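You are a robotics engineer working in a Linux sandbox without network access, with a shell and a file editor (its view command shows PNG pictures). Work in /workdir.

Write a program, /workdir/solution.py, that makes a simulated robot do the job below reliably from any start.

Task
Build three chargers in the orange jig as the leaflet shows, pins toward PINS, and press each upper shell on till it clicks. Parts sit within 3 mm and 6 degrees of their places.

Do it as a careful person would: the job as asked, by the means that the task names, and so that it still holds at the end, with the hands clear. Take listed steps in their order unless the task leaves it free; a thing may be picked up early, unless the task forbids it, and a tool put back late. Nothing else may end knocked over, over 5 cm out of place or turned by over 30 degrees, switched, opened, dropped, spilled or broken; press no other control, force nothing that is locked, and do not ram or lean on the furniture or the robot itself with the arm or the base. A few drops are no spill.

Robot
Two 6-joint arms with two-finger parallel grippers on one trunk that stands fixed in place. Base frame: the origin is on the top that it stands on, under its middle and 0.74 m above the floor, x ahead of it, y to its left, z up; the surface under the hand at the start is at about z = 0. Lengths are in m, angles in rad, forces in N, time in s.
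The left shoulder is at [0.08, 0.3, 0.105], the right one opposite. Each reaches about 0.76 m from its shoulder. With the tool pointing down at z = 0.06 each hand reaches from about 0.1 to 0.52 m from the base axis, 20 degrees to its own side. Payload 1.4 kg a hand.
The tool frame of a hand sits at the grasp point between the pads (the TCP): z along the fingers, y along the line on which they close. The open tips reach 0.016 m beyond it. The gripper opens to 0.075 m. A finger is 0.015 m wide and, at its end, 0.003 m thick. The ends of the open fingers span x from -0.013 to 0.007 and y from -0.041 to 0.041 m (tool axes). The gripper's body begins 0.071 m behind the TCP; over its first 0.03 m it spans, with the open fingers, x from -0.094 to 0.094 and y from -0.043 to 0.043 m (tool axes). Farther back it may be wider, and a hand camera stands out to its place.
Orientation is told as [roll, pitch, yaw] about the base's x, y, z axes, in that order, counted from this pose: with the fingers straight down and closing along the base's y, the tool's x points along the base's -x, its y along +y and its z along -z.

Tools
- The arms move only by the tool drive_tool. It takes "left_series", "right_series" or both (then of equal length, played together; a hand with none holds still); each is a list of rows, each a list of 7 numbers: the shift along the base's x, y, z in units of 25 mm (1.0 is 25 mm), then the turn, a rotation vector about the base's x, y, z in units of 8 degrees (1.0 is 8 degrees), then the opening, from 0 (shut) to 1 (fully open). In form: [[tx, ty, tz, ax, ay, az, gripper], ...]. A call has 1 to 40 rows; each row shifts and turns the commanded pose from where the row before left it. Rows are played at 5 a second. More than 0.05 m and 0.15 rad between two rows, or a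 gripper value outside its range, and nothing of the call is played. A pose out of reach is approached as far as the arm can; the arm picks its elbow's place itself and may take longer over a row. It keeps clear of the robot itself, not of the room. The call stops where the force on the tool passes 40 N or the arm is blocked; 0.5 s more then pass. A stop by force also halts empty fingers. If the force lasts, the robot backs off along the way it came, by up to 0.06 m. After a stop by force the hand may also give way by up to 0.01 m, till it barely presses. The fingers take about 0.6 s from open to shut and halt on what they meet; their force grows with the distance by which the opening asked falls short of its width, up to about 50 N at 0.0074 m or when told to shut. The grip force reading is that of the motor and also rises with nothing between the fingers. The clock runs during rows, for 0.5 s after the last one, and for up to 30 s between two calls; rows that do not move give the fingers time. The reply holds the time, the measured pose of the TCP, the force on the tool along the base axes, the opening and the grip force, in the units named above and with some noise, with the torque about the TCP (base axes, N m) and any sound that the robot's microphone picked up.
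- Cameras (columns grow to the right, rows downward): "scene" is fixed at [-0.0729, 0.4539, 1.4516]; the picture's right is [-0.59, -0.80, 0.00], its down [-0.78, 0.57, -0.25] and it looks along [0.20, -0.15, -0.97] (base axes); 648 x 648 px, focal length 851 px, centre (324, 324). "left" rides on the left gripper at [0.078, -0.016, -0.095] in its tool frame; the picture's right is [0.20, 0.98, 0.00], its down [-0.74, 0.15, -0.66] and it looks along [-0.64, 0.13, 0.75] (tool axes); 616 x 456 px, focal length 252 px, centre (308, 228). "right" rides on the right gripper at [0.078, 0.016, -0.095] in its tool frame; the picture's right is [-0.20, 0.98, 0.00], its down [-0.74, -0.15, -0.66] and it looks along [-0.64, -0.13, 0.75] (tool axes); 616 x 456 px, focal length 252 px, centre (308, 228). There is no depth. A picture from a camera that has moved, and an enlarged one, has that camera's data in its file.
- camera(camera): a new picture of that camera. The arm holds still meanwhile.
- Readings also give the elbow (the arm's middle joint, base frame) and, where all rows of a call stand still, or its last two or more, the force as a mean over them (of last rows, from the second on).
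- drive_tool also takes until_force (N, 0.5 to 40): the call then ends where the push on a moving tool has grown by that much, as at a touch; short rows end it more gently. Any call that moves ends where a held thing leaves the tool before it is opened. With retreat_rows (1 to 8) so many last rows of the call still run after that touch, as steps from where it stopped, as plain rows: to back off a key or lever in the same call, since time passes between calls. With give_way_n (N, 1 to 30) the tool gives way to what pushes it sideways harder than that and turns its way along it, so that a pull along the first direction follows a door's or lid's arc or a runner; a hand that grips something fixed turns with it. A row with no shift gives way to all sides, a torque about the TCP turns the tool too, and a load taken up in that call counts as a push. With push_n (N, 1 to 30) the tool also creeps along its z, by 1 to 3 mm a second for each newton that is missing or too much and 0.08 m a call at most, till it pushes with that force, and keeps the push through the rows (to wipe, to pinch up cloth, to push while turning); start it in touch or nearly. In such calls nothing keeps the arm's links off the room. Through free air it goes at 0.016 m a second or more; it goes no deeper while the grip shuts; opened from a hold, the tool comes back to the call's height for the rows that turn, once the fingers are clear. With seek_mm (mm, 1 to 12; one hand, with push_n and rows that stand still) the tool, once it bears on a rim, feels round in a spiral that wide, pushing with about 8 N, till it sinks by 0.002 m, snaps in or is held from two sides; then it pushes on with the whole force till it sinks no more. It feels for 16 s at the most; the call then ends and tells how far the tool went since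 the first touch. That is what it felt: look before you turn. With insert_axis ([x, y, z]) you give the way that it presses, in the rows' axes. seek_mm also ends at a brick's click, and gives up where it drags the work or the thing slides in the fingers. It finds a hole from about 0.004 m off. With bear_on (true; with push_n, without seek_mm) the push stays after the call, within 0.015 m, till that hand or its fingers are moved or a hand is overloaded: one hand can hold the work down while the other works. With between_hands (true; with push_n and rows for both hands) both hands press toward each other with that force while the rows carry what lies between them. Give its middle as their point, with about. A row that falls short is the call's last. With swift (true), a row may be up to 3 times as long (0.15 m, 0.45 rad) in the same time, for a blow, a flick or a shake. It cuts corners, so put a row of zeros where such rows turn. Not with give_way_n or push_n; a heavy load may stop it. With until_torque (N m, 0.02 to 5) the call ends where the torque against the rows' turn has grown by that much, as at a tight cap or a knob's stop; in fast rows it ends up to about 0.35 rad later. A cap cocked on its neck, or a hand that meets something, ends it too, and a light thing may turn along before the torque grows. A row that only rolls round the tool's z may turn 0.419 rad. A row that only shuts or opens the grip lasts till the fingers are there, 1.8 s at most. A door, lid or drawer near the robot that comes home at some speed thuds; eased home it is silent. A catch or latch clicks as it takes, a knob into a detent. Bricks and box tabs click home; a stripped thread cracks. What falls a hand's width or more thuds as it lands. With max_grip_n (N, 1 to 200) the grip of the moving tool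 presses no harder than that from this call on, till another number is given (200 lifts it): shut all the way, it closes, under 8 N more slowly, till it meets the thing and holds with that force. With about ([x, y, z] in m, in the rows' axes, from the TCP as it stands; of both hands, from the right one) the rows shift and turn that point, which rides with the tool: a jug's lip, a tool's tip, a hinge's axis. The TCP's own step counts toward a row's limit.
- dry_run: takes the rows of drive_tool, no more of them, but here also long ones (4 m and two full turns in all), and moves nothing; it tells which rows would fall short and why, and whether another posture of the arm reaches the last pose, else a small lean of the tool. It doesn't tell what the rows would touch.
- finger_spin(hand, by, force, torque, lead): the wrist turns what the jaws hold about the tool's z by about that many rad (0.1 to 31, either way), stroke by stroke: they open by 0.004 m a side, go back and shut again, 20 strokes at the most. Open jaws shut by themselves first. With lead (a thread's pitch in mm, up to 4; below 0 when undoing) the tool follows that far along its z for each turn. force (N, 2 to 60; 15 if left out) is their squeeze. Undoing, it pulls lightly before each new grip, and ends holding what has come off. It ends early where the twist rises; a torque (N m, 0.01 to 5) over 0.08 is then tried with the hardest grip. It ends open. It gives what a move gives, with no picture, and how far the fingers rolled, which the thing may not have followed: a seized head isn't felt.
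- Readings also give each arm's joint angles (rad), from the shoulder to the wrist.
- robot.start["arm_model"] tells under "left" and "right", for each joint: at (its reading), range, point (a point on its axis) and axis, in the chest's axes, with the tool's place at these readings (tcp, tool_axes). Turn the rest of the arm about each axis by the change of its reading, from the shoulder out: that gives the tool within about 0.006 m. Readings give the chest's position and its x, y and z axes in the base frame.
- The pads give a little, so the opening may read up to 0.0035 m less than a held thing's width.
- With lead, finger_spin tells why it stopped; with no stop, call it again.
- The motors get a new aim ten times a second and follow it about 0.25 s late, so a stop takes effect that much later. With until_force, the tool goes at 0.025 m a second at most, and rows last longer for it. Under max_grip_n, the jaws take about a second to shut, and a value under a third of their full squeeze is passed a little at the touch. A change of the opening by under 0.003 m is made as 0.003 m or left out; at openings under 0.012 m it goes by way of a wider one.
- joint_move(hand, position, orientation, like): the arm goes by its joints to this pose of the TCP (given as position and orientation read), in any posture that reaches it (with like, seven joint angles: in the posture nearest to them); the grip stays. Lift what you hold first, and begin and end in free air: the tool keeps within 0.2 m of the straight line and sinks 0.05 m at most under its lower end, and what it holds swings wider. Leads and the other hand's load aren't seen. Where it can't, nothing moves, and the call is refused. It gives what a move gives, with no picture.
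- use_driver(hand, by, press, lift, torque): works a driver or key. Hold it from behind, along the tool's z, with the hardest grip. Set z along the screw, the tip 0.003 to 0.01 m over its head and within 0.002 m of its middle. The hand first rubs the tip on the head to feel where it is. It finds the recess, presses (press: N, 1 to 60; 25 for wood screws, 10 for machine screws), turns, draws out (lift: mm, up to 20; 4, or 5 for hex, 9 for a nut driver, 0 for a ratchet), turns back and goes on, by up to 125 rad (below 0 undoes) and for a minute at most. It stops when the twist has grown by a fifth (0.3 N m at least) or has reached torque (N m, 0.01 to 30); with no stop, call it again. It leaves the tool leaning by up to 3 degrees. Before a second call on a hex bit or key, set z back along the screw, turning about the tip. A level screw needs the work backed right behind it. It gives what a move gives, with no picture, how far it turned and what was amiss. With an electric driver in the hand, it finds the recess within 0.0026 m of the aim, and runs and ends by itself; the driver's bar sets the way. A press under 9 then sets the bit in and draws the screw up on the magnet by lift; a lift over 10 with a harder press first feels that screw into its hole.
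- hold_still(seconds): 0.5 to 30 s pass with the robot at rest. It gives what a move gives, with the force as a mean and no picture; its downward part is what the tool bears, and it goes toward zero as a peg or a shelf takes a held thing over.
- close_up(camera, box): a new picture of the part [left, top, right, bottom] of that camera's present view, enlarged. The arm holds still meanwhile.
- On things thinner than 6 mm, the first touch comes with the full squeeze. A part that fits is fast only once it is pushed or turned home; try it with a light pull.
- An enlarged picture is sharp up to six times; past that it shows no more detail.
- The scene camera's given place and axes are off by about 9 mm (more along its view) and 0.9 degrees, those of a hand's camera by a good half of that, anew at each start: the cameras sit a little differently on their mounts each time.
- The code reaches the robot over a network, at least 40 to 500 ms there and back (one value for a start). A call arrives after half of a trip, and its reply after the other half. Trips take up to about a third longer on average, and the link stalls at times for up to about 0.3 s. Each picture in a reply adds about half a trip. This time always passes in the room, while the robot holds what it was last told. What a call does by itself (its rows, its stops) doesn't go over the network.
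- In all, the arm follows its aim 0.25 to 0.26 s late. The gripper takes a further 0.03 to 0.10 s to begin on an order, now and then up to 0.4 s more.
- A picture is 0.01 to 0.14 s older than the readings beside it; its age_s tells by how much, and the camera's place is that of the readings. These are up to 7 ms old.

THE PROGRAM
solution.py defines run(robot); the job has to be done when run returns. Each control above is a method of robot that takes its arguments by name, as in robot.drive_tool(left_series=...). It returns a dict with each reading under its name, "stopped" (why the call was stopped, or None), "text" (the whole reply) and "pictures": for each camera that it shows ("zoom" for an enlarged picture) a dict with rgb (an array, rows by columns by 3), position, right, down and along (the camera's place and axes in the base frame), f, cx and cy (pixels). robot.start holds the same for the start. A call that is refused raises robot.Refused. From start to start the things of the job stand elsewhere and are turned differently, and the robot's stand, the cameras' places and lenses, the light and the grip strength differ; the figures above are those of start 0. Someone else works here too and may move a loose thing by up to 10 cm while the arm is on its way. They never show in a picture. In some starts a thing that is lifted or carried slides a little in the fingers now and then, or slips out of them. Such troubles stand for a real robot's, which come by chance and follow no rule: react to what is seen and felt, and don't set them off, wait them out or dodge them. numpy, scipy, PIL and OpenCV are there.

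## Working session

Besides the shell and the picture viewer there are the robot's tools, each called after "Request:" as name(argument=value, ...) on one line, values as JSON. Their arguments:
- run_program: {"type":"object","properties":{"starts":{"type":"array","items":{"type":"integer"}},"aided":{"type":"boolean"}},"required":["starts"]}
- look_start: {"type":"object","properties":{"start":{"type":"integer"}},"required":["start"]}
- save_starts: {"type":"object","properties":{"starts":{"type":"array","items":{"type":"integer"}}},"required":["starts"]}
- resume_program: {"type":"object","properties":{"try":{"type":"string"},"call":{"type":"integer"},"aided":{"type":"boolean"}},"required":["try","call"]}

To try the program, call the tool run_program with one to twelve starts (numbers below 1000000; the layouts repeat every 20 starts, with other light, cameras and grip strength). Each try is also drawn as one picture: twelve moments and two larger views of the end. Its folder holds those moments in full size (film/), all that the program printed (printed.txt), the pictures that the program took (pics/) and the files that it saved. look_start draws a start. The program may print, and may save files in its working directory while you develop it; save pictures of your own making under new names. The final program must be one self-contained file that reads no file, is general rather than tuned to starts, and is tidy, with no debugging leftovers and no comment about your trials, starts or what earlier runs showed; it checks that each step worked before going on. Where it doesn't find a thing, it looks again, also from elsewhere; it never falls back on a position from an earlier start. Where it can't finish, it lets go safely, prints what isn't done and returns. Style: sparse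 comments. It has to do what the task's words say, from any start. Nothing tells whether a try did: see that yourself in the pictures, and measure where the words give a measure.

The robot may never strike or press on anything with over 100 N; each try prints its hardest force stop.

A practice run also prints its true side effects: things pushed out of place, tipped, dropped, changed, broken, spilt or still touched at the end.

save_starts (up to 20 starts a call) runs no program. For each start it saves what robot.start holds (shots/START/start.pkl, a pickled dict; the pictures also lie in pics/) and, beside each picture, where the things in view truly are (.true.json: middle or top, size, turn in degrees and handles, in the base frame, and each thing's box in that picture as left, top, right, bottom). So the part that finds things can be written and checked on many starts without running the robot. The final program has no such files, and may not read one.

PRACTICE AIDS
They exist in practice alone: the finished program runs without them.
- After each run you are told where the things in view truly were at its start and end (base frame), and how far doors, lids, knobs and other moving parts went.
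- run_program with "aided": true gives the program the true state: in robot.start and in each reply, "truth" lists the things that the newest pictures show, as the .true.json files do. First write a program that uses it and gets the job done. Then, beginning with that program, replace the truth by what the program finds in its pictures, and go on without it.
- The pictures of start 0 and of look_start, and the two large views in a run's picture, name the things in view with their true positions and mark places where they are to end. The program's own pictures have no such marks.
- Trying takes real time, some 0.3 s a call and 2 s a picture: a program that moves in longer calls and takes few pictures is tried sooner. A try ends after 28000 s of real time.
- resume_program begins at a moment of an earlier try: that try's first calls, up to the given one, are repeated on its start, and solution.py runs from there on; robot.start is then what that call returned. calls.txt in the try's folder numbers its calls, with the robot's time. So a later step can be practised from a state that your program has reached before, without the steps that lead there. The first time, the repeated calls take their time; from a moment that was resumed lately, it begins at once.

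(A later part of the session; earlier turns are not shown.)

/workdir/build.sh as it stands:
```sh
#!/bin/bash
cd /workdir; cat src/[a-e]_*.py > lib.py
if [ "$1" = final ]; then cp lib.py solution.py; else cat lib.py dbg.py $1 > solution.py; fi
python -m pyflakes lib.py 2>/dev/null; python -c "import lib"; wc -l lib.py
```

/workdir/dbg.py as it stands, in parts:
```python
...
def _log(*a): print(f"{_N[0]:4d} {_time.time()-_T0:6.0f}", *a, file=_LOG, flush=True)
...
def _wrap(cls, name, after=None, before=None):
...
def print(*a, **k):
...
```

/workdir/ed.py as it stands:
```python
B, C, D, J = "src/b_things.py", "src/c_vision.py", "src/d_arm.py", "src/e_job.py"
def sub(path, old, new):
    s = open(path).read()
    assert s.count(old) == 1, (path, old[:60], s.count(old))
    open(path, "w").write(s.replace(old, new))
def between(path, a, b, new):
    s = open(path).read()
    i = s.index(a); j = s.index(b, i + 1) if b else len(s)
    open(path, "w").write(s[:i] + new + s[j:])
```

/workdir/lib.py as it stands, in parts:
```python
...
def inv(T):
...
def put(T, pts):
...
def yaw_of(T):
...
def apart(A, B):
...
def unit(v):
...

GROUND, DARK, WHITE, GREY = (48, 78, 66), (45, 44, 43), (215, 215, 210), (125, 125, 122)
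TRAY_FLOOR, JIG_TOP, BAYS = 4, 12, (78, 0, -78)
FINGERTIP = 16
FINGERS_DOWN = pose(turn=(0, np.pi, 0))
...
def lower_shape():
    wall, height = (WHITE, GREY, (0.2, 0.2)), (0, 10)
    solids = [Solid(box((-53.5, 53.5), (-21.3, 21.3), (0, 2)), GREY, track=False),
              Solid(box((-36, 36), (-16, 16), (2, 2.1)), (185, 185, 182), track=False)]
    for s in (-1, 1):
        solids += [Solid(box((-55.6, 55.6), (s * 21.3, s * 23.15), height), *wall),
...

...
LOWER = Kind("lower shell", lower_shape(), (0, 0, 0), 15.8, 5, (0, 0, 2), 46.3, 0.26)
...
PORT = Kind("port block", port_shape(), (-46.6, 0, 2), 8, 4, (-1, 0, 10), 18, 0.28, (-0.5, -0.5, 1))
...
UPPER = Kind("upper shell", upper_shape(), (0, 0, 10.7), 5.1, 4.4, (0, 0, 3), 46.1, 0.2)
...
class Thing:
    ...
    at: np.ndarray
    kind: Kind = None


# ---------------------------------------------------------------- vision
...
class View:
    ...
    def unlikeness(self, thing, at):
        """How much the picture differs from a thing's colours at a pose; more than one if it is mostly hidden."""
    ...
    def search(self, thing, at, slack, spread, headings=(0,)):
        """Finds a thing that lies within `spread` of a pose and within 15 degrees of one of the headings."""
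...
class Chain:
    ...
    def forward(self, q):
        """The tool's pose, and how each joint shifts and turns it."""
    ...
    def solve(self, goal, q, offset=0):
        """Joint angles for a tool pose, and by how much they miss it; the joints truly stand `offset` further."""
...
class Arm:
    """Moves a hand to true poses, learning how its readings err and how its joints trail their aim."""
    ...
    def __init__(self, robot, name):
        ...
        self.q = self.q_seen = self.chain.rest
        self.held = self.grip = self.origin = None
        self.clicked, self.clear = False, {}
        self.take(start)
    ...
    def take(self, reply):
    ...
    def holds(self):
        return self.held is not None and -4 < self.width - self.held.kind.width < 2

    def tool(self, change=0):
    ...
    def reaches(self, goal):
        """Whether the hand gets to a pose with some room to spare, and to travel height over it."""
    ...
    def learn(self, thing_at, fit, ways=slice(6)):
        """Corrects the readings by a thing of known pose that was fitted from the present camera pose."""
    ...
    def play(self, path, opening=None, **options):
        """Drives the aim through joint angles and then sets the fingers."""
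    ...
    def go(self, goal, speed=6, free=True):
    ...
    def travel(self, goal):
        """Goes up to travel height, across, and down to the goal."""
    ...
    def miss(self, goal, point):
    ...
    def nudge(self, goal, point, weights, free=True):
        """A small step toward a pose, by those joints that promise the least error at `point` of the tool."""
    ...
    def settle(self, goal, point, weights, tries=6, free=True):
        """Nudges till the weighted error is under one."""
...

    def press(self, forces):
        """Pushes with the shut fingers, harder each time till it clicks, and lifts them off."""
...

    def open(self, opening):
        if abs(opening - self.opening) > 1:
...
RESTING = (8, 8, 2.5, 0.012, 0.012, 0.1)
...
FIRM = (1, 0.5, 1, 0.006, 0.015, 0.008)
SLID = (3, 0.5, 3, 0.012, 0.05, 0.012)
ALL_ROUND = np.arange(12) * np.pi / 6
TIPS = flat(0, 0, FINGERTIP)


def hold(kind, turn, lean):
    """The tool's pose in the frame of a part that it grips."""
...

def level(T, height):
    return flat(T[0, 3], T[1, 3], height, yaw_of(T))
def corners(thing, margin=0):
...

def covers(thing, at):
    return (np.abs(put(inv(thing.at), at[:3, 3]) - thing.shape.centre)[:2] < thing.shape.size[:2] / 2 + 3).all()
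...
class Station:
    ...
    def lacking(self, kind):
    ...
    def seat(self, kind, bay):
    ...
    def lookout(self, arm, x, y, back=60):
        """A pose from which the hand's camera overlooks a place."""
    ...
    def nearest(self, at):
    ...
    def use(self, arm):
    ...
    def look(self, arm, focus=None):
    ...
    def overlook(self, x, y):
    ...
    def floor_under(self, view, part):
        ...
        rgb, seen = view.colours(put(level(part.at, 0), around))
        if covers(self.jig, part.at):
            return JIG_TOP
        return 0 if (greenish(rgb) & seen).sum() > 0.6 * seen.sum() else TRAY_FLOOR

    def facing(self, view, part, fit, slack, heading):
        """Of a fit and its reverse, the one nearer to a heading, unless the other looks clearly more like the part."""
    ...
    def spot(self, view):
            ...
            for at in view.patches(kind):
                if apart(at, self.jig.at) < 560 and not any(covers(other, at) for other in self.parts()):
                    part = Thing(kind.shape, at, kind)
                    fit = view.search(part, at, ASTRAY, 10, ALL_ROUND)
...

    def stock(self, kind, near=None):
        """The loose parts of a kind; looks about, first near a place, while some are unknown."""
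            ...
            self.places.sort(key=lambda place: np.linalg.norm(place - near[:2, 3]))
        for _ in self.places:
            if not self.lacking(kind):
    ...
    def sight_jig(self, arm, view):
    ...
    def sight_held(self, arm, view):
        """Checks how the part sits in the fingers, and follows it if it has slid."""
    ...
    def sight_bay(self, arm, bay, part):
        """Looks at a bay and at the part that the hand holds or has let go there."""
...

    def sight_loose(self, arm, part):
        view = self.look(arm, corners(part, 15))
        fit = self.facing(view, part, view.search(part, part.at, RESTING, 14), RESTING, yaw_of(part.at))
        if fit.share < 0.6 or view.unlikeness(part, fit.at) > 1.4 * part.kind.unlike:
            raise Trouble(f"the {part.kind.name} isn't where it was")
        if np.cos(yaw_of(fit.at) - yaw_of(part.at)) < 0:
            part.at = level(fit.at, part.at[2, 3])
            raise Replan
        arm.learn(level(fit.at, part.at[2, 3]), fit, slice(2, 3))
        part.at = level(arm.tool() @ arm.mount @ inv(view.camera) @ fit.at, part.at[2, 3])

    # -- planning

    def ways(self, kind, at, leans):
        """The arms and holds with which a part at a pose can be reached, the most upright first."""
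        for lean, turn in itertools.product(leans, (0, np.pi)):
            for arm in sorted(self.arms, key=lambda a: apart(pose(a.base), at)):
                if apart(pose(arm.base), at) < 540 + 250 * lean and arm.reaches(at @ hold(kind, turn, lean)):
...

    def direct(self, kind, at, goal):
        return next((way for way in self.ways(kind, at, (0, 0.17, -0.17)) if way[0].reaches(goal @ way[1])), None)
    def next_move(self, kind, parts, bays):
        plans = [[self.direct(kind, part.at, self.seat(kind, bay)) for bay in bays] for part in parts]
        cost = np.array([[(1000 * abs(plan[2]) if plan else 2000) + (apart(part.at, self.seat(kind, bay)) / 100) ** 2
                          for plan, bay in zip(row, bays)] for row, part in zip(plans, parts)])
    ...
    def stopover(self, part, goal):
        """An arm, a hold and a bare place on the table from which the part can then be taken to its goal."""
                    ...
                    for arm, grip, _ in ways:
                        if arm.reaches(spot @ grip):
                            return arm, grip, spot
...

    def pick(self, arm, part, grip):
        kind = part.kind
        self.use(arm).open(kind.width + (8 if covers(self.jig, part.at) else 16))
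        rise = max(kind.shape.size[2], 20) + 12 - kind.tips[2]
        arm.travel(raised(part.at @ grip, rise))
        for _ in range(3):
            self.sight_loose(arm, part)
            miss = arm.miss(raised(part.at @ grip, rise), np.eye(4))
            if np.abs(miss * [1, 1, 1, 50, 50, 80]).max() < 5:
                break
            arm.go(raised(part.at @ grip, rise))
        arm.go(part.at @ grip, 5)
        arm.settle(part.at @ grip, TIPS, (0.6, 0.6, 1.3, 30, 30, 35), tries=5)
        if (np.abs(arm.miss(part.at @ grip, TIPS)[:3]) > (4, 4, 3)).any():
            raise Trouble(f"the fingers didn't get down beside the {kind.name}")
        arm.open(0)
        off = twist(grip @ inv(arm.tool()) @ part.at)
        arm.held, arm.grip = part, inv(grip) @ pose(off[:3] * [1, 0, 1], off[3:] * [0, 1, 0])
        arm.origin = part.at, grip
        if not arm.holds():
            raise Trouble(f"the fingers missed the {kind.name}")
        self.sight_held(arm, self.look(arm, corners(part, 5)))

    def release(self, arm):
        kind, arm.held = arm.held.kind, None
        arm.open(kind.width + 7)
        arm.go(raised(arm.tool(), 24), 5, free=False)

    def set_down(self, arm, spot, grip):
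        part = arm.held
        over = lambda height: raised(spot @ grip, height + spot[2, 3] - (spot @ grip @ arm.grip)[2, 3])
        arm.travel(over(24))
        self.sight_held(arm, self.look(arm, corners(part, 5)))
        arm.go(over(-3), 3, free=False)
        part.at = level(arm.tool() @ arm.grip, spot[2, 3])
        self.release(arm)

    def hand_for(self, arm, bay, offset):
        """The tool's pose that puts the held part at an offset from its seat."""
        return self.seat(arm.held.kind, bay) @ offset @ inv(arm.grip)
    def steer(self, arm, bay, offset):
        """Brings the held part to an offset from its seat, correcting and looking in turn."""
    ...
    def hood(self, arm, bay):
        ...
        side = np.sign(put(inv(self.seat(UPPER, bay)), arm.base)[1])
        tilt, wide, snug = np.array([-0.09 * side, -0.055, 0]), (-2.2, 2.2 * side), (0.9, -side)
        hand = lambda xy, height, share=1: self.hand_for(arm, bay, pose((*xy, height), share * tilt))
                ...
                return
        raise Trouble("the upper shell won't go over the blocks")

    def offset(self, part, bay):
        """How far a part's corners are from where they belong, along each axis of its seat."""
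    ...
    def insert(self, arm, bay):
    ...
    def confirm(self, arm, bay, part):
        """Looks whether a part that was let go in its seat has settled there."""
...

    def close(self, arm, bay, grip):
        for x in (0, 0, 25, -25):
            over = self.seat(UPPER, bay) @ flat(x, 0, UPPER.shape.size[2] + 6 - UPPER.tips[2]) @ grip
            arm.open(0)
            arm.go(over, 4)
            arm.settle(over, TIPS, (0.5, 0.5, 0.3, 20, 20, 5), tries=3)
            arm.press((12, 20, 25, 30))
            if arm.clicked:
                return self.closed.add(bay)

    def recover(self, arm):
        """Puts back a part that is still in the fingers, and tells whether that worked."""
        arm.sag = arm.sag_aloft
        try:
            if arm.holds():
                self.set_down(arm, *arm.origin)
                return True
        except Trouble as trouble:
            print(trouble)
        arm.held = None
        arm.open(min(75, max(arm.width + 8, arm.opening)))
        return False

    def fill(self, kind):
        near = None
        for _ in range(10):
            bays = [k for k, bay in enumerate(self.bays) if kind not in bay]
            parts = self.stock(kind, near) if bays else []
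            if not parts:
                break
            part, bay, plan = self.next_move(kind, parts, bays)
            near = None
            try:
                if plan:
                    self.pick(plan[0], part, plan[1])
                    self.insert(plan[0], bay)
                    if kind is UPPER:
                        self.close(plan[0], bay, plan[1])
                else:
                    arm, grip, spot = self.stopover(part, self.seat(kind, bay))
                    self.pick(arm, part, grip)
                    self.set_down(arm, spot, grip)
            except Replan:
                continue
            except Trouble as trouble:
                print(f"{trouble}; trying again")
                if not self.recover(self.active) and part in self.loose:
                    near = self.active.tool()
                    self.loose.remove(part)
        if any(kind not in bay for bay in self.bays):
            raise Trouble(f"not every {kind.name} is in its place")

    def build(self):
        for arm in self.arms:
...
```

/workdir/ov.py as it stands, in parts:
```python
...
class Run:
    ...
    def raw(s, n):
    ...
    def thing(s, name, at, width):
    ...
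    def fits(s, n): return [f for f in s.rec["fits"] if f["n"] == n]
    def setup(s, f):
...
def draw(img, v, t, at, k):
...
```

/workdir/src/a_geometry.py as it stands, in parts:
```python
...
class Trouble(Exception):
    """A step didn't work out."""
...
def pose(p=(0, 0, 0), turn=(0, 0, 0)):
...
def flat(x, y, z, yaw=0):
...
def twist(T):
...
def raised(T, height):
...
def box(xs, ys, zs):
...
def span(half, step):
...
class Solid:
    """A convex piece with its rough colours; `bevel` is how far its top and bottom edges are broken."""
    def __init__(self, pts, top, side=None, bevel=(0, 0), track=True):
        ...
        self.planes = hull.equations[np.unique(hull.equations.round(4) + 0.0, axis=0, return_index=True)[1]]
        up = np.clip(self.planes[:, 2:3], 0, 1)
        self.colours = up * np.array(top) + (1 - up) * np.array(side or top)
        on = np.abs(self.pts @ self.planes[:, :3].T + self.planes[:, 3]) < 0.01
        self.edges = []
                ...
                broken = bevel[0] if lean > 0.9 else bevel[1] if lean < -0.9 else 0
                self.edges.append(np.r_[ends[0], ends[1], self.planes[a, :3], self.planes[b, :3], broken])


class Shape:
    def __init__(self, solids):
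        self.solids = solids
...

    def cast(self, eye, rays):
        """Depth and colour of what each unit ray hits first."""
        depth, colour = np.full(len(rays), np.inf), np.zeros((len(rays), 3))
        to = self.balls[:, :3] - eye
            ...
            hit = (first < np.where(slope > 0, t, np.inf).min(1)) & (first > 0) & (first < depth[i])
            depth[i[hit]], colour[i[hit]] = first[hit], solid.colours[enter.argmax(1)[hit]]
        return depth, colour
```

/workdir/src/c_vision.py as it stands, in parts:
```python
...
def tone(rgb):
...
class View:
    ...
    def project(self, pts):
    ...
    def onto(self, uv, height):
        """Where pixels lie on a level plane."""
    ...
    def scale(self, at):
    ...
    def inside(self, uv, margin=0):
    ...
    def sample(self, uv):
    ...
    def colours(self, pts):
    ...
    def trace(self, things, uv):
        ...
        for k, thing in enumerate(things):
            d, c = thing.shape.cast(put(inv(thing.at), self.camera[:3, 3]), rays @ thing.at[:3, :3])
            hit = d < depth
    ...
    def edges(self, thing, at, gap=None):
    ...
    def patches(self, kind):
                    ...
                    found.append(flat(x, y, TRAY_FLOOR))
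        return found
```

```bash
cd /workdir && cat > tmp/hood.py <<'EOF'
import sys, glob, re, numpy as np
rows=[]
for f in sorted(glob.glob(f"runs/{sys.argv[1]}_start*/log.txt")):
    L=open(f).read().split("\n"); on=False; seq=[]
    for l in L:
        if "HOOD" in l: on=True; seq=[]; k=0; continue
        if not on: continue
        if "PRINT" in l: on=False
        m=re.search(r"OFF (\S+) (\S+) (\S+) (\S+) (\S+) (\S+)",l)
        if m: seq.append([float(v) for v in m.groups()])
        m=re.search(r"bay \d upper shell off (\S+) (\S+) (\S+) (\S+) (\S+) (\S+)",l)
        if m:
            o=[float(v) for v in m.groups()]
            if o[2]>14.5: seq=[o]; continue
            s=np.array(seq); side=np.sign(s[0,3])
            ok=o[2]+abs(o[3])*.023+abs(o[4])*.0555<10.3
            near=s[1:,2]-s[1:,3]*side*.022
            print(f[14:16],k,"OK " if ok else "BAD","end %.1f %.1f %.1f %3.0f %3.0f"%(o[0],o[1]*side,o[2],o[3]*side,o[4]),"| x"," ".join("%.1f"%v for v in s[1:,0]),"| y"," ".join("%.1f"%v for v in s[1:,1]*side),"| near"," ".join("%.1f"%v for v in near))
            k+=1
            if ok: on=False
EOF
python tmp/hood.py 024 | cut -c1-170
```

```text
23 0 BAD end 2.8 0.2 9.6  18 -18 | x -4.2 0.7 0.5 0.3 0.1 1.4 2.0 | y -1.5 1.8 0.2 1.6 2.0 1.2 1.2 | near 9.8 10.0 9.6 9.6 9.8 9.1 9.0
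23 1 OK  end 1.6 0.6 8.5  12 -17 | x -2.5 0.5 0.4 0.1 -0.3 1.3 | y -0.9 1.9 0.9 1.0 1.8 1.4 | near 9.5 10.3 10.0 9.9 8.2 8.1
23 0 BAD end 0.4 -0.1 10.9  12 -19 | x -1.9 1.5 1.3 1.2 1.2 0.1 0.4 | y -2.7 -0.2 -0.3 1.4 -0.2 -0.1 0.9 | near 11.5 8.8 9.0 9.0 9.7 10.1 10.2
23 1 BAD end -0.5 -0.8 10.7  15 -12 | x -0.7 1.1 0.3 -0.8 -0.6 | y -3.7 1.0 0.2 -0.1 0.1 | near 9.4 9.4 9.8 10.3 10.0
23 2 BAD end 0.9 -0.9 11.0  -2  -8 | x -1.5 0.1 0.6 0.5 1.2 -0.3 0.3 | y -2.1 -0.1 0.3 0.4 -0.6 -0.2 0.0 | near 9.3 9.6 10.9 10.8 11.2 10.9 10.7
23 3 BAD end 0.8 -0.4 11.4  21 -48 | x -3.5 0.3 1.8 0.8 0.7 | y -2.0 1.3 0.7 0.4 0.7 | near 11.0 10.8 11.0 11.0 10.7
23 0 BAD end 1.0 1.2 9.6   4 -14 | x -1.8 0.6 0.7 1.9 0.6 0.9 | y -1.9 0.7 0.8 1.3 0.3 1.3 | near 9.2 9.2 9.9 9.9 8.8 9.3
23 1 BAD end 0.8 -0.3 10.9   5 -11 | x -3.1 0.4 0.7 1.2 0.7 0.5 | y -2.2 0.6 0.9 0.7 0.3 0.3 | near 9.2 9.2 10.9 10.6 10.4 10.6
23 2 BAD end -0.5 2.3 10.7  12 -14 | x -1.5 1.1 1.1 0.7 0.5 -0.8 -0.6 | y -2.4 0.2 0.1 0.5 0.1 0.2 1.9 | near 10.4 10.3 10.2 10.3 10.5 10.2 9.9
23 3 BAD end 0.4 -0.9 10.9   2  -9 | x -1.5 0.6 0.5 0.5 0.5 -0.3 -0.1 | y -2.7 0.3 0.5 0.1 0.1 0.1 -0.0 | near 10.1 9.6 9.9 9.7 9.7 10.8 10.8
23 0 OK  end 0.0 1.2 7.3   3  -3 | x -2.6 1.4 1.4 1.4 1.1 0.5 -0.8 | y -2.1 1.9 0.1 1.9 2.1 2.0 2.0 | near 9.6 10.6 10.4 10.3 10.9 10.2 7.2
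23 0 OK  end 2.2 1.8 8.9  -0 -11 | x -1.9 0.9 1.5 0.8 0.9 0.9 1.5 | y -2.0 1.9 0.4 1.8 1.6 0.0 1.9 | near 10.5 10.4 10.6 10.6 10.4 9.3 8.6
24 0 OK  end 2.8 0.5 7.3  16 -12 | x -1.4 0.3 0.6 0.4 1.5 1.4 | y -1.4 0.7 1.1 1.4 1.8 1.1 | near 10.8 10.9 11.0 10.6 9.4 6.7
24 0 BAD end -2.9 -2.5 14.5  73 -69 | x -2.8 -2.0 -2.2 -1.9 -3.1 -2.1 | y -5.3 1.5 -3.9 1.5 -2.9 -0.8 | near 15.1 15.8 14.6 14.3 12.9 14.7
24 1 BAD end 3.3 4.3 14.5  10  -8 | x -1.7 1.0 -0.4 -0.7 0.0 0.4 2.0 | y 0.6 2.6 2.3 2.0 2.3 2.7 3.8 | near 7.3 8.2 11.9 4.2 6.5 4.2 14.1
24 2 OK  end -0.1 1.1 6.4   7   4 | x -2.4 2.4 0.1 -0.0 -0.2 0.2 -1.1 | y -0.5 4.3 0.8 1.9 1.7 2.3 0.1 | near 7.4 13.1 11.0 9.5 7.9 3.6 6.0
24 0 OK  end 2.0 1.7 7.7   4 -11 | x -2.4 0.9 0.9 0.7 1.4 1.5 | y -2.4 2.5 1.2 1.2 2.2 1.3 | near 11.4 8.9 9.4 9.1 9.6 7.4
27 0 BAD end 0.6 0.2 10.4  30  -2 | x -1.1 -0.3 1.0 0.5 0.2 0.2 | y -1.6 -0.1 0.9 1.1 -0.2 0.2 | near 12.0 9.0 9.3 9.0 9.5 9.3
27 1 BAD end 0.5 -0.4 11.0  26  -2 | x -1.3 0.3 0.8 -0.5 -0.3 | y -1.1 1.0 0.7 -0.4 -0.0 | near 11.4 10.3 10.4 10.2 9.7
27 2 OK  end 0.9 -0.2 7.2  13  15 | x -0.5 -0.2 -0.5 0.8 -1.1 0.6 -0.6 | y -0.9 0.1 0.2 1.2 0.4 0.8 -0.1 | near 12.3 9.7 9.9 9.7 9.4 9.3 6.6
27 0 BAD end 2.0 -0.0 9.6  14 -10 | x -2.6 1.6 0.5 1.2 2.5 2.0 1.5 | y -3.0 1.1 1.4 0.5 1.4 1.3 0.4 | near 10.7 11.3 10.9 11.2 11.2 11.9 8.8
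27 1 BAD end 2.6 2.5 9.8  29 -13 | x -1.7 0.6 0.7 0.7 0.7 0.2 2.3 | y -1.9 2.2 0.0 0.4 0.4 -0.7 2.4 | near 9.8 10.0 9.5 9.8 9.9 10.8 8.8
27 2 OK  end 0.8 1.8 7.4  26   2 | x -2.3 0.5 0.3 0.9 0.6 | y -2.8 1.0 0.8 0.3 1.7 | near 9.4 9.6 9.7 11.7 6.9
27 0 OK  end 2.0 1.3 8.7  30 -11 | x -3.1 1.2 -0.5 1.1 0.9 | y -1.1 1.6 2.9 1.9 2.2 | near 9.8 9.8 9.8 9.3 7.8
28 0 OK  end 2.4 1.0 7.6  16  -5 | x -1.7 0.1 0.3 0.5 0.6 2.5 1.5 | y -1.6 1.4 0.9 0.5 1.5 1.9 1.9 | near 10.9 10.9 11.1 11.0 10.6 10.4 6.8
28 0 OK  end 1.1 2.0 8.7  29  -6 | x -1.9 0.5 1.8 1.6 1.2 1.0 1.3 | y -2.1 1.4 1.2 1.7 1.6 0.2 2.2 | near 13.1 9.6 10.6 10.7 10.3 10.7 7.8
28 0 OK  end 2.1 -1.4 9.5  -5  -9 | x -3.0 0.7 1.7 3.6 1.2 | y -2.4 1.5 0.3 2.9 0.0 | near 9.5 10.0 10.6 11.2 9.1
30 0 OK  end 3.3 -1.4 6.6  -1  -2 | x -1.9 0.0 0.5 -0.3 1.1 1.0 | y -1.6 -0.1 0.8 0.0 1.0 -0.9 | near 11.3 11.1 9.6 7.8 7.9 6.5
30 0 BAD end 1.1 2.0 9.7  23 -12 | x -2.6 0.9 -0.2 0.8 1.4 -0.9 1.6 | y -2.3 0.5 0.1 1.1 0.5 0.3 1.3 | near 11.0 11.5 12.4 10.9 9.7 8.5 9.2
30 1 OK  end 1.5 0.8 8.1  11 -10 | x -2.9 2.2 -0.9 1.6 0.8 -0.4 0.6 | y -2.8 -0.2 0.6 1.1 1.2 -0.4 1.3 | near 10.4 10.9 10.9 11.0 10.6 10.3 7.7
30 0 OK  end 2.3 0.7 8.6   9 -21 | x -0.9 1.0 0.9 1.2 -0.5 -1.1 1.2 | y -0.1 1.7 1.7 0.9 0.9 1.6 1.8 | near 11.3 9.5 9.6 9.9 7.9 9.7 8.0
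32 0 BAD end 4.2 1.2 10.6  25   1 | x -1.3 2.6 0.9 0.9 0.6 1.9 3.3 | y -2.5 1.2 0.3 0.6 0.8 1.4 1.6 | near 10.3 11.4 11.4 11.7 11.3 9.5 9.7
32 1 OK  end 1.6 0.1 8.6  16   2 | x -1.4 0.5 2.0 1.9 0.6 2.1 0.9 | y -1.9 0.3 0.4 1.5 1.0 1.3 0.6 | near 11.8 9.3 11.5 11.0 9.0 11.5 7.7
32 0 BAD end 1.0 0.4 11.0  16  -5 | x -1.0 1.1 0.5 2.3 1.9 0.6 | y -1.9 0.0 0.6 -1.7 0.5 0.3 | near 10.5 10.3 10.5 10.3 11.2 10.0
32 1 BAD end 2.9 -0.2 10.7  10 -13 | x -2.5 2.6 -0.9 1.0 1.7 2.7 1.8 | y -2.3 2.6 -0.3 0.7 0.5 -0.8 1.1 | near 11.3 12.6 10.4 10.3 10.4 11.0 9.9
32 2 BAD end 1.7 -0.2 11.0  16  -7 | x -2.7 1.5 1.9 1.3 1.2 1.9 0.8 | y -3.4 1.2 0.7 1.5 -0.4 1.0 0.6 | near 9.9 9.6 9.6 9.6 9.8 11.1 9.8
32 3 BAD end 1.1 -0.1 10.8  14  -3 | x -1.3 1.5 1.0 1.6 -0.0 | y -1.1 1.0 1.2 -0.2 0.9 | near 10.6 10.6 10.0 11.4 9.6
32 0 BAD end 2.6 0.6 10.3  16  11 | x -1.6 1.5 0.9 1.3 1.1 0.6 1.6 | y -2.7 -0.0 0.2 0.5 0.8 0.3 0.3 | near 11.0 12.5 11.4 13.6 11.2 11.5 9.7
32 1 BAD end 3.0 -0.4 10.8   8  -6 | x -1.1 1.7 1.8 1.8 0.4 2.2 1.7 | y -2.5 0.4 0.3 0.3 0.1 -0.1 0.4 | near 11.4 11.1 11.2 11.2 10.4 11.8 10.3
32 2 BAD end 3.0 -0.1 10.6   9  -4 | x -2.2 0.8 0.8 2.2 1.8 | y -2.9 0.4 -0.2 1.0 0.7 | near 10.9 10.6 11.3 11.9 10.2
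32 3 BAD end 1.0 0.0 10.4  18   1 | x -0.6 1.2 1.0 0.7 1.4 1.8 -0.1 | y -1.4 1.4 0.3 0.1 -0.5 0.9 0.8 | near 11.8 9.4 9.7 9.9 9.9 11.6 9.5
32 0 OK  end 4.2 0.4 9.5  11  -2 | x -0.8 1.7 1.7 2.4 1.8 5.2 2.8 | y -1.7 1.0 1.4 0.9 1.4 1.5 1.5 | near 10.6 11.0 10.4 11.9 9.4 13.4 9.0
32 0 BAD end 0.8 0.4 11.3  38  -1 | x -1.4 0.1 0.4 -0.6 -0.4 -0.1 -0.1 | y -0.8 0.8 0.6 0.2 0.6 0.1 0.3 | near 13.5 11.7 11.3 11.6 10.6 10.1 10.0
32 1 BAD end 2.5 2.0 9.4  31 -22 | x -2.1 -1.1 0.7 0.7 0.5 0.1 2.2 | y -1.5 0.1 1.0 1.0 1.7 -0.4 1.6 | near 13.2 8.7 8.8 9.0 9.3 9.8 8.5
32 2 OK  end 0.7 0.0 5.7   6  10 | x -2.4 1.1 0.7 -0.1 0.3 0.0 | y -2.5 1.8 1.3 -0.3 0.9 -0.3 | near 11.8 10.1 10.2 8.8 9.4 5.6
33 0 BAD end 1.9 0.5 10.5  24  -8 | x -0.9 -0.2 0.4 0.6 0.7 0.6 | y -0.3 0.6 1.1 1.2 0.3 1.1 | near 12.0 10.7 10.7 10.4 10.3 9.7
33 1 OK  end 2.2 0.7 8.6  19 -20 | x -3.3 1.7 1.0 0.9 0.6 0.5 | y -1.9 1.5 0.8 1.1 1.5 1.3 | near 12.2 10.4 10.6 9.3 8.1 7.8
33 0 BAD end 0.6 1.6 10.3  49 -24 | x -0.5 1.5 1.1 2.1 2.9 1.4 1.1 | y -2.0 1.7 0.5 2.9 2.9 1.3 1.1 | near 9.5 9.2 11.5 12.3 13.8 11.6 9.2
33 1 OK  end 3.7 1.0 7.9  21  -5 | x -0.4 1.8 1.1 3.1 2.6 2.7 | y -0.5 2.2 0.8 1.1 2.7 1.0 | near 11.4 11.5 11.5 9.9 11.1 7.3
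33 0 OK  end 1.3 1.1 7.8  12  -7 | x -0.8 2.1 1.6 1.4 1.3 1.5 0.9 | y -2.6 0.7 1.5 0.5 0.6 1.3 0.9 | near 10.5 10.4 10.5 10.5 10.3 10.5 7.5
34 0 OK  end 1.0 0.1 8.6  12 -18 | x -1.1 0.7 0.0 -0.8 0.7 | y -0.1 0.8 0.4 -0.5 0.2 | near 12.9 10.2 10.5 7.8 8.6
34 0 BAD end 3.1 1.8 9.5  16 -23 | x -2.7 -0.0 0.2 0.1 0.2 1.5 2.7 | y -2.0 2.1 1.2 1.2 2.3 2.6 2.0 | near 10.4 10.3 10.2 10.2 10.2 9.3 8.4
34 1 OK  end 0.9 1.6 7.8  15 -22 | x -2.3 -1.7 0.1 -0.2 -1.3 -3.2 1.0 | y -2.3 1.4 0.8 1.1 1.4 1.8 1.1 | near 10.8 11.0 10.4 10.3 8.1 6.2 7.8
34 0 BAD end 0.2 0.3 10.4  18 -14 | x -2.5 0.4 0.1 -0.1 -0.2 -1.5 -0.6 | y -1.1 0.3 0.8 0.4 0.6 0.6 0.5 | near 11.2 11.0 11.1 11.3 8.9 10.1 9.7
34 1 OK  end 0.8 0.0 8.4  13 -14 | x -2.1 -0.2 -0.0 -0.0 0.8 -0.2 0.0 | y -1.3 0.9 0.4 0.5 0.7 -0.2 0.5 | near 10.4 10.2 10.2 10.3 10.2 9.8 7.9
36 0 OK  end 0.3 0.6 6.9  17  -0 | x -1.3 1.1 1.0 -0.3 -0.1 | y -0.4 1.1 1.5 1.1 0.7 | near 9.7 9.0 8.9 9.7 6.4
36 0 OK  end 0.3 2.0 8.3   9  -8 | x -3.1 0.1 0.5 0.7 0.8 -0.2 -0.0 | y -3.4 0.9 0.5 1.7 -0.5 -0.2 2.0 | near 9.5 9.7 10.4 10.1 10.7 9.9 7.8
36 0 OK  end 1.0 1.6 7.6  11 -36 | x -2.6 0.8 1.0 0.9 0.5 0.9 1.0 | y -1.6 2.3 0.1 1.1 1.5 1.3 1.9 | near 8.7 9.8 9.2 9.8 9.8 7.0 7.1
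37 0 OK  end 1.5 1.7 9.1  31  -1 | x -1.0 1.2 0.0 0.3 0.3 -0.2 1.4 | y -2.0 1.3 0.8 0.0 0.8 0.3 1.7 | near 10.9 11.4 10.5 10.9 10.6 10.1 8.8
37 0 BAD end 2.6 0.2 9.8  16 -21 | x -1.4 1.2 0.8 -0.4 2.0 -1.6 1.9 | y -0.8 -0.3 1.1 0.1 -0.6 -0.8 0.3 | near 10.2 11.4 11.8 11.7 7.0 7.9 9.4
37 1 OK  end 1.1 1.2 5.6  15  -3 | x -2.4 -0.7 1.3 0.7 0.5 1.3 | y -3.1 -0.1 0.6 1.1 0.3 1.0 | near 10.4 12.1 10.0 10.7 10.9 5.5
37 0 BAD end 2.4 0.3 8.8  36 -42 | x -3.4 0.2 -0.8 -0.0 1.3 1.0 2.5 | y -1.8 1.1 -0.8 0.7 -0.4 0.6 0.3 | near 9.0 9.1 8.4 8.4 8.5 8.6 7.9
37 1 OK  end -1.2 -1.0 3.9  -9   2 | x -3.4 0.4 -0.4 0.5 0.8 0.8 -0.9 | y -2.2 0.9 0.1 1.1 -0.0 0.4 -0.8 | near 8.3 9.2 9.4 9.1 8.5 8.4 4.7
39 0 BAD end -0.6 -0.0 10.7  18  -9 | x -2.2 1.4 0.6 0.5 -0.9 -0.8 | y -2.4 1.6 0.8 1.3 -0.4 -0.0 | near 9.7 9.3 9.2 9.4 10.0 9.9
39 1 OK  end 0.9 0.2 7.8  19  -7 | x -0.6 1.0 -0.3 -1.5 0.2 | y -1.3 1.1 -0.2 -0.9 0.2 | near 11.0 11.1 8.3 9.4 7.2
39 0 BAD end 1.2 0.1 10.7  21  -6 | x -0.2 -0.0 0.7 -0.4 1.0 -0.6 0.7 | y -1.0 -0.0 0.3 -0.4 0.5 -0.3 -0.2 | near 12.0 9.5 9.4 10.1 9.5 10.5 9.6
39 1 BAD end 1.6 0.7 10.5  27 -10 | x -0.7 1.4 0.9 0.7 0.7 0.6 | y -1.7 1.1 0.7 1.0 -0.1 1.1 | near 9.6 9.2 9.4 9.2 9.6 8.9
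39 2 OK  end 1.2 -0.2 7.5  -5  -4 | x -3.6 0.9 -0.0 0.6 -0.2 0.6 -0.4 | y -3.4 0.2 1.2 0.5 0.4 1.2 -0.2 | near 9.7 9.6 9.6 10.4 8.9 9.0 7.0
39 0 BAD end 3.0 -1.9 11.3   5   1 | x -1.6 0.8 -0.1 0.8 0.2 1.0 1.0 | y -2.2 0.5 -0.4 1.3 1.3 0.6 -1.4 | near 8.3 9.0 9.2 9.4 14.2 8.9 11.3
39 1 BAD end 3.1 1.6 9.3  24  15 | x -0.6 1.5 0.4 1.1 3.0 1.7 2.3 | y -1.3 0.8 1.6 1.0 0.9 1.7 1.5 | near 9.0 9.0 9.5 9.4 12.2 8.4 8.7
39 2 OK  end 1.7 2.0 7.2  24  -7 | x -0.5 1.4 0.6 0.9 0.3 1.2 1.1 | y 0.2 0.6 1.9 0.9 0.8 1.9 1.9 | near 12.4 8.7 10.0 9.5 9.9 8.9 6.6
```

```bash
cd /workdir && cp -r src src_024 && python - <<'EOF'
from ed import *
A = "src/a_geometry.py"
sub(A, '''        up = np.clip(self.planes[:, 2:3], 0, 1)
        self.colours = up * np.array(top) + (1 - up) * np.array(side or top)
''', '''        self.top, self.side = np.array(top), np.array(side or top)
''')
sub(A, '''                self.edges.append(np.r_[ends[0], ends[1], self.planes[a, :3], self.planes[b, :3], broken])
''', '''                self.edges.append(np.r_[ends[0], ends[1], self.planes[a, :3], self.planes[b, :3], broken])

    def shade(self, upward):
        return self.side + np.clip(upward, 0, 1)[:, None] * (self.top - self.side)
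''')
sub(A, '''    def cast(self, eye, rays):
        """Depth and colour of what each unit ray hits first."""
''', '''    def cast(self, eye, rays, up):
        """Depth and colour of what each unit ray hits first."""
''')
sub(A, '''solid.colours[enter.argmax(1)[hit]]''', '''solid.shade(solid.planes[enter.argmax(1)[hit], :3] @ up)''')
sub(C, '''rays @ thing.at[:3, :3])''', '''rays @ thing.at[:3, :3], thing.at[2, :3])''')

sub(B, '''    solids = [Solid(box((-53.5, 53.5), (-21.3, 21.3), (0, 2)), GREY, track=False),
              Solid(box((-36, 36), (-16, 16), (2, 2.1)), (185, 185, 182), track=False)]
''', '''    solids = [Solid(box((-36, 36), (-16, 16), (2, 2.1)), (185, 185, 182), GREY, track=False),
              Solid(box((-53.5, 53.5), (-21.3, 21.3), (0, 2)), GREY, track=False)]
''')
sub(B, '''    kind: Kind = None
''', '''    kind: Kind = None
    fallen: bool = False
''')
sub(B, '''GROUND, DARK, WHITE, GREY = (48, 78, 66), (45, 44, 43), (215, 215, 210), (125, 125, 122)
''', '''GROUND, DARK, WHITE, GREY = (48, 78, 66), (45, 44, 43), (215, 215, 210), (125, 125, 122)
MAT, TRAY = (45, 120, 78), (50, 55, 65)
''')

open(C, "a").write('''    def strays(self, thing, spread):
        """Pixels near a thing's last pose that show its colours rather than those of the known things, best first."""
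        steps, size = span(spread, 1.5), np.sort(thing.shape.size)[1]
        x, y = np.meshgrid(thing.at[0, 3] + steps, thing.at[1, 3] + steps)
        uv = self.project(np.dstack([x, y, np.full_like(x, 20)]))
        seen, uv = tone(self.sample(uv)).reshape(-1, 3), uv.reshape(-1, 2)
        off = lambda colours: np.min([np.linalg.norm(seen - tone(np.array(c)), axis=1) for c in colours], 0).clip(0, 0.9)
        _, expected, owner = self.trace(self.things, uv)
        gain = np.where(owner < 0, off([MAT, TRAY]), off([expected])) - off(thing.shape.solids[0].shade(span(1, 0.25)))
        gain = cv2.GaussianBlur((gain.clip(-0.1) * self.inside(uv)).reshape(x.shape), (0, 0), size / 5).ravel()
        for _ in range(3):
            k = gain.argmax()
            if gain[k] > 0.05:
                yield uv[k]
            gain[np.hypot(x - x.flat[k], y - y.flat[k]).ravel() < size] = 0

    def tumbled(self, thing, pixel, heights):
        """Fits a thing whose middle shows near a pixel, however it has turned since its last pose."""
        shape, longest = thing.shape, thing.shape.size.max()
        step = np.clip(longest / 12, 2, 5)
        steps, fine = span(0.25 * longest, step), min(0.25, 3 * step / longest)
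        middles = np.array([self.onto(pixel, z) + (x, y, 0) for x, y, z in box(steps, steps, heights)])
        shifts = np.array([pose(middle) for middle in middles]) - np.eye(4)
        turned = lambda turn: pose(turn=turn) @ pose(turn=twist(thing.at)[3:]) @ pose(-shape.centre)
        tweaks = np.array(box(*[span(0.2, fine) if fine < 0.2 else (-0.125, 0.125)] * 3))
        turns = [t for t in box(*[span(2.1, 0.5)] * 3) if np.linalg.norm(t) < (1.2 if longest > 60 else 2.2)]
        groups = (np.concatenate([turned(turn + tweak) + shifts for tweak in tweaks]) for turn in turns)
        blur = round(step * self.scale(pose(middles[0])) / 1.5)
        return self.best_fit(thing, groups, (5, 5, 5, 0.15, 0.15, 0.15), blur, most=20)

''')
s = open(C).read().replace("        return found\n\n    def strays", "        return found\n\n    def strays").replace("        return found\n    def strays", "        return found\n\n    def strays")
open(C, "w").write(s)

between(D, "    def press(self", "    def open(self", '''    def press(self, force):
        """Pushes down, harder step by step, till it clicks or the push reaches `force`, and lifts off."""
        top = self.chain.forward(self.aim)[0]
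        below = lambda depth: self.chain.solve(raised(top, -depth), self.aim)[0]
        for depth in range(20, 100, 6):
            self.play([below(depth)] * 3)
            if self.clicked or self.reply[self.name + "_force"][2] > force:
                break
        self.play([below(d) for d in np.linspace(depth, -12, 8)])

''')
sub(D, '''        self.held = self.grip = self.origin = None
''', '''        self.held = self.grip = self.origin = self.span = None
''')
sub(D, "-4 < self.width - self.held.kind.width < 2", "-4 < self.width - self.span < 2")

between(J, "        tilt, wide, snug =", "        raise Trouble(\"the upper shell won't", '''        tilt, wide, snug = np.array([-0.095 * side, -0.055, 0]), (-2.2, 2.2 * side), (0.9, -1.9 * side)
        weights = UPPER.weights * [1, 1, 2, 1, 1, 1]
        hand = lambda xy, height, share=1: self.hand_for(arm, bay, pose((*xy, height), share * tilt))
        for _ in range(4):
            self.steer(arm, bay, pose((*wide, 17.3), tilt))
            arm.nudge(hand(wide, 12.1), arm.grip, weights)
            arm.settle(hand(snug, 12.1), arm.grip, weights, tries=3, free=False)
            for height, share in ((11, 0.6), (9.5, 0.2), (7.8, 0), (7.3, 0)):
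                arm.nudge(hand(snug, height, share), arm.grip, weights, free=False)
            self.sight_bay(arm, bay, arm.held)
            if self.offset(arm.held, bay)[2] < 10.3:
                return
''')
between(J, "    def close(self", "    def recover(self", '''    def close(self, arm, bay, grip):
        for x in (0, -25, 25, 0):
            over = self.seat(UPPER, bay) @ flat(x, 0, UPPER.shape.size[2] + 7 - UPPER.tips[2]) @ grip
            arm.go(raised(over, 8), 4)
            arm.open(0)
            arm.settle(over, TIPS, (0.5, 0.5, 0.3, 20, 20, 5), tries=4)
            arm.press(32)
            if arm.clicked:
                arm.open(UPPER.width)
                self.confirm(arm, bay, self.bays[bay][UPPER])
                return self.closed.add(bay)

''')
EOF
tail -45 src/c_vision.py | head -14; grep -n "PRESSED" runs/024_*/log.txt | awk '{print $4}' | sort | uniq -c
```

```text
        eye, found = self.camera[:3, 3], []
        for level in np.linspace(np.median(bright), bright.max(), 12)[1:-1]:
            for outline in cv2.findContours((bright > level).astype(np.uint8), cv2.RETR_LIST, cv2.CHAIN_APPROX_SIMPLE)[0]:
                if cv2.contourArea(outline) < 20:
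                    continue
                pts = self.onto(outline[:, 0].astype(float), TRAY_FLOOR + 0.6 * height)
                (x, y), sides, _ = cv2.minAreaRect(pts[:, :2].astype(np.float32))
                slant = np.hypot(x - eye[0], y - eye[1]) / eye[2]
                extra = np.sort(sides) - np.sort([length, breadth])
                fits = (extra < 8 + height * slant).all() and max(sides) > 0.8 * max(length, breadth) and extra[0] > -22
                if fits and slant < 1.8 and all(apart(flat(x, y, 0), other) > 5 for other in found):
                    found.append(flat(x, y, TRAY_FLOOR))
        return found

     34 PRESSED
      2 True
```

```bash
cd /workdir && python - <<'EOF'
from ed import *
sub(J, '''SLID = (3, 0.5, 3, 0.012, 0.05, 0.012)
''', '''SLID = (3, 0.5, 3, 0.012, 0.05, 0.012)
FALLEN = (4, 4, 4, 0.1, 0.1, 0.1)
MOST_LEAN = 0.6
''')
sub(J, '''def level(T, height):''', '''def lean_of(hand):
    return np.arctan2(hand[2, 0], -hand[2, 2])


def eased(hand):
    """A tool pose turned about the fingertips till it leans no more than it may."""
    lean = lean_of(hand)
    return hand @ TIPS @ pose(turn=(0, np.clip(lean, -MOST_LEAN, MOST_LEAN) - lean, 0)) @ inv(TIPS)


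def level(T, height):''')
sub(J, '''def covers(thing, at):''', '''def lowest(thing, at):
    return put(at, thing.shape.pts)[:, 2].min()


def covers(thing, at):''')
sub(J, '''        if covers(self.jig, part.at):
            return JIG_TOP
''', '')
sub(J, '''not any(covers(other, at) for other in self.parts()):
                    part''', '''not any(covers(other, at) for other in self.parts() + [self.jig]):
                    part''')
between(J, "    def stock(self", "        for _ in self.places:", '''    def hunt(self, part):
        """Looks round a lost part's last pose for it, whichever way up it lies, and notes it if it shows."""
        x, y = part.at[:2, 3]
        arm = self.use(self.nearest(part.at))
        arm.open(75)
        for back, aside in ((10, 0), (-10, 45), (40, -45)):
            arm.travel(self.lookout(arm, x, y + aside, back))
            view = self.look(arm, corners(Thing(part.shape, level(part.at, 10)), 60))
            if covers(self.jig, part.at):
                self.sight_jig(arm, view)
            for pixel in view.strays(part, 70):
                on_jig = covers(self.jig, pose(view.onto(pixel, 20)))
                fit = view.tumbled(part, pixel, (20, 30, 40) if on_jig else (8, 16))
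                if fit.share > 0.7 and fit.count >= 20 and view.unlikeness(part, fit.at) < 1.4 * part.kind.unlike:
                    part.at, floor = fit.at, self.floor_under(view, Thing(part.shape, fit.at))
                    part.fallen = on_jig or np.ptp(put(fit.at - level(fit.at, 0), part.shape.pts)[:, 2]) > 3.5
                    part.at = fit.at if part.fallen else level(fit.at, floor)
                    return self.loose.append(part)

    def stock(self, kind, lost=None):
        """The loose parts of a kind; looks about, first for one that was lost, while some are unknown."""
        if lost:
            self.loose.remove(lost)
            self.places.sort(key=lambda place: np.linalg.norm(place - lost.at[:2, 3]))
            if not lost.fallen:
                self.spot(self.overlook(*lost.at[:2, 3]))
            if self.lacking(kind):
                self.hunt(lost)
''')
between(J, "    def sight_loose(self", "    # -- planning", '''    def sight_loose(self, arm, part):
        view = self.look(arm, corners(part, 15))
        fit = view.search(part, part.at, FALLEN if part.fallen else RESTING, 14)
        if not part.fallen:
            fit = self.facing(view, part, fit, RESTING, yaw_of(part.at))
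        if fit.share < 0.6 or view.unlikeness(part, fit.at) > (1.4 + 0.4 * part.fallen) * part.kind.unlike:
            raise Trouble(f"the {part.kind.name} isn't where it was")
        if part.fallen:
            part.at = fit.at
        elif np.cos(yaw_of(fit.at) - yaw_of(part.at)) < 0:
            part.at = level(fit.at, part.at[2, 3])
            raise Replan
        else:
            arm.learn(level(fit.at, part.at[2, 3]), fit, slice(2, 3))
            part.at = level(arm.tool() @ arm.mount @ inv(view.camera) @ fit.at, part.at[2, 3])

''')
between(J, "    def ways(self", "    def direct(self", '''    def admits(self, arm, hand):
        """Whether an arm reaches a pose, and the gripper's body stays above the parts there."""
        body = put(hand, box((-94, 94), (-43, 43), [-71]))
        return all(p[2] > (55 if covers(self.jig, pose(p)) else 20) for p in body) and arm.reaches(hand)

    def ways(self, kind, at, leans):
        """The arms and holds with which a part at a pose can be reached, the squarest first."""
        most = 0.3 if covers(self.jig, at) else MOST_LEAN
        for lean, turn in itertools.product(leans, np.array([0, np.pi]) - np.pi / 2 * (abs(at[2, 1]) > 0.75)):
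            square = lean_of(at @ hold(kind, turn, 0))
            grip = hold(kind, turn, lean + square - np.clip(square, -most, most))
            for arm in sorted(self.arms, key=lambda a: apart(pose(a.base), at)):
                if apart(pose(arm.base), at) < 540 + 250 * lean and self.admits(arm, at @ grip):
                    yield arm, grip, lean

''')
sub(J, '''        plans = [[self.direct(kind, part.at, self.seat(kind, bay)) for bay in bays] for part in parts]
''', '''        for part in parts:
            if part.fallen:
                return part, min(bays, key=lambda bay: apart(part.at, self.seat(kind, bay))), None
        plans = [[self.direct(kind, part.at, self.seat(kind, bay)) for bay in bays] for part in parts]
''')
sub(J, "if arm.reaches(spot @ grip):", "if self.admits(arm, eased(spot @ grip)):")
between(J, "    def pick(self", "    def hand_for(self", '''    def pick(self, arm, part, grip):
        kind = part.kind
        arm.span = kind.width if abs(grip[1, 1]) > 0.7 else kind.shape.size[0]
        self.use(arm).open(arm.span + (8 if covers(self.jig, part.at) else 16))
        across = (part.at @ grip)[:3, 1]
        rise = pose((max(kind.shape.size[2], 20) + 12 - kind.tips[2]) * unit([0, 0, 1] - across[2] * across))
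        arm.travel(rise @ part.at @ grip)
        for _ in range(3):
            self.sight_loose(arm, part)
            if np.abs(arm.miss(rise @ part.at @ grip, np.eye(4)) * [1, 1, 1, 50, 50, 80]).max() < 5:
                break
            arm.go(rise @ part.at @ grip)
        arm.go(part.at @ grip, 5, free=not part.fallen)
        arm.settle(part.at @ grip, TIPS, (0.6, 0.6, 1.3, 30, 30, 35), tries=5, free=not part.fallen)
        if (np.abs(arm.miss(part.at @ grip, TIPS)[:3]) > (4, 4, 3)).any() and not part.fallen:
            raise Trouble(f"the fingers didn't get down beside the {kind.name}")
        arm.open(0)
        off = twist(grip @ inv(arm.tool()) @ part.at)
        arm.held, arm.grip = part, inv(grip) @ pose(off[:3] * [1, 0, 1], off[3:] * [0, 1, 0])
        arm.origin = part.at, grip
        if not arm.holds():
            raise Trouble(f"the fingers missed the {kind.name}")
        self.sight_held(arm, self.look(arm, corners(part, 5)))

    def release(self, arm):
        arm.held = None
        arm.open(arm.span + 7)
        arm.go(raised(arm.tool(), 24), 5, free=False)

    def set_down(self, arm, spot, grip):
        part, hand = arm.held, eased(spot @ grip)
        over = lambda height: raised(hand, height + lowest(part, spot) - lowest(part, hand @ arm.grip))
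        arm.travel(over(24))
        self.sight_held(arm, self.look(arm, corners(part, 5)))
        arm.go(over(-3), 3, free=False)
        part.at = level(arm.tool() @ arm.grip, spot[2, 3])
        self.release(arm)

''')
between(J, "    def recover(self", "    def build(self", '''    def recover(self, arm):
        """Puts back a part that is still in the fingers, and tells whether that worked."""
        arm.sag = arm.sag_aloft
        try:
            if arm.holds():
                self.set_down(arm, *arm.origin)
                return True
        except Trouble as trouble:
            print(trouble)
        if arm.held:
            arm.held.fallen, arm.held = True, None
        arm.open(min(75, max(arm.width + 8, arm.opening)))
        return False

    def bring(self, part, bay, plan):
        """Puts a part into its bay or, with no plan for that, onto a place from which there is one."""
        if plan is None:
            arm, grip, spot = self.stopover(part, self.seat(part.kind, bay))
            self.pick(arm, part, grip)
            return self.set_down(arm, spot, grip)
        arm, grip, _ = plan
        self.pick(arm, part, grip)
        self.insert(arm, bay)
        if part.kind is UPPER:
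            self.close(arm, bay, grip)

    def fill(self, kind):
        lost = None
        for _ in range(14):
            bays = [k for k, bay in enumerate(self.bays) if kind not in bay]
            parts = self.stock(kind, lost) if bays else []
            if not parts:
                break
            part, bay, plan = self.next_move(kind, parts, bays)
            try:
                self.bring(part, bay, plan)
                lost = part if part.fallen else None
            except Replan:
                lost = None
            except Trouble as trouble:
                print(f"{trouble}; trying again")
                put_back = self.recover(self.active) and not part.fallen
                lost = part if part in self.loose and not put_back else None
        if any(kind not in bay for bay in self.bays):
            raise Trouble(f"not every {kind.name} is in its place")

''')
EOF
cat > x6.py <<'EOF'

import random as _rnd
_R = _rnd.Random(); _DROP = {}; _plan = {}
def _ins(s, arm, bay):
    k = arm.held.kind.name
    _plan.setdefault(k, _R.randrange(3))
    _plan[k] -= 1
    if _plan[k] == -1: _DROP["on"] = True
_wrap(Station, "insert", before=_ins)
_play = Arm.play
def _play2(s, path, opening=None, **o):
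    if not _DROP.pop("on", False): return _play(s, path, opening, **o)
    path = np.clip(path, s.chain.low + 0.01, s.chain.high - 0.01)
    rows = s.rows(path); n = len(rows)
    k = _R.randrange(int(0.62 * n), n) if _R.random() < 0.75 else _R.randrange(4, n)
    rows = [list(r) for r in (rows + [[0] * 7])[:k + 2]]
    for r in rows[k:]: r[6] = min(1, (s.span + 30) / 75)
    s.opening = rows[-1][6] * 75
    for first in range(0, len(rows), 40): s.take(s.robot.drive_tool(**{s.name + "_series": rows[first:first + 40]}))
    s.aim = s.q + s.sag
    T = s.chain.forward(s.aim)[0]
    s.take(s.robot.joint_move(hand=s.name, position=(T[:3, 3] / 1000).tolist(), orientation=Rot.from_matrix((T @ inv(FINGERS_DOWN))[:3, :3]).as_euler("xyz").tolist(), like=np.insert(s.aim, 2, 0).tolist()))
    _log("DROPPED", s.held.kind.name, k, n, s.held.at[:3, 3])
    raise Trouble("test drop")
Arm.play = _play2
def _hunted(s, r, part): _log("HUNTED", part in s.loose, part.fallen, part.at[:3, 3], twist(part.at)[3:])
_wrap(Station, "hunt", _hunted)
_fill = Station.fill
def _fill2(s, kind):
    try: _fill(s, kind)
    except Trouble as t:
        _log("FAILED", t)
        if kind is LOWER: raise
        for p in [p for p in s.loose if p.kind is kind and p.fallen]: s.loose.remove(p)
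        raise
Station.fill = _fill2
EOF
./build.sh x6.py; cat > tmp/t1.py <<'EOF'
import sys, time; sys.path.insert(0, '.')
from ov import *
r = Run("024_start25")
f = r.fits(424)[0]; v, t = r.setup(f)
things = [x for x in v.things if not (x.kind is PORT and x.at[2,3] > 28)]
held = [x for x in v.things if x not in things]
seat = [x for x in things if x.kind is LOWER][0]
print([(x.kind and x.kind.name, x.at[:3,3]) for x in v.things])
jig = t
part = Thing(PORT.shape, jig.at @ flat(-46, 0, 40), PORT)
t0 = time.time()
img = cv2.resize(r.raw(424)["rgb"], None, fx=2, fy=2)
for px in v.strays(part, 70):
    fit = v.tumbled(part, px, (20, 30, 40))
    print(px, fit.share, fit.count, v.unlikeness(part, fit.at), twist(inv(jig.at) @ fit.at), time.time() - t0)
    draw(img, v, part, fit.at, 2); cv2.circle(img, tuple((px * 2).astype(int).tolist()), 5, (255, 255, 0))
Image.fromarray(img).save("tmp/ov.png")
EOF
python tmp/t1.py
```

```text
1344 lib.py
[(None, array([275.3 , -86.86,  64.15])), ('upper shell', array([ 225.54, -420.76,    4.  ])), ('upper shell', array([ 219.98, -344.65,    4.  ])), ('upper shell', array([ 231.27, -496.85,    4.  ])), ('heat shield', array([ 390.64, -332.04,    4.  ])), ('heat shield', array([ 395.79, -407.94,    4.  ])), ('port block', array([277.04, -87.41,  37.88])), ('heat shield', array([ 403.42, -480.7 ,    4.  ])), ('lower shell', array([323.9 ,  -9.9 ,  11.99])), ('board', array([324.65, -10.43,  15.54])), ('pin block', array([370.72, -10.27,  14.02])), ('port block', array([277.3 ,  -9.66,  13.97])), ('lower shell', array([323.97, -87.53,  11.99])), ('board', array([324.19, -87.62,  15.55])), ('pin block', array([370.57, -87.59,  13.99])), ('lower shell', array([ 324.18, -166.5 ,   12.01])), ('board', array([ 324.6 , -166.43,   15.55])), ('pin block',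 array([ 370.78, -166.54,   14.01])), (None, array([324., -88.,  12.]))]
[290.08 125.19] 0.6553305181156737 30 0.25785343715229 [-47.21 -11.06  12.67  -1.07  -0.68  -0.39] 1.5275115966796875
[319.63 218.82] 0 0 2 [-15.43  11.73   8.74   1.12  -1.12  -0.37] 2.6498687267303467
[345.76 166.91] 0.5833333333333334 12 2 [-31.93  -2.31   6.9   -0.92  -0.95  -0.77] 4.020890235900879
```

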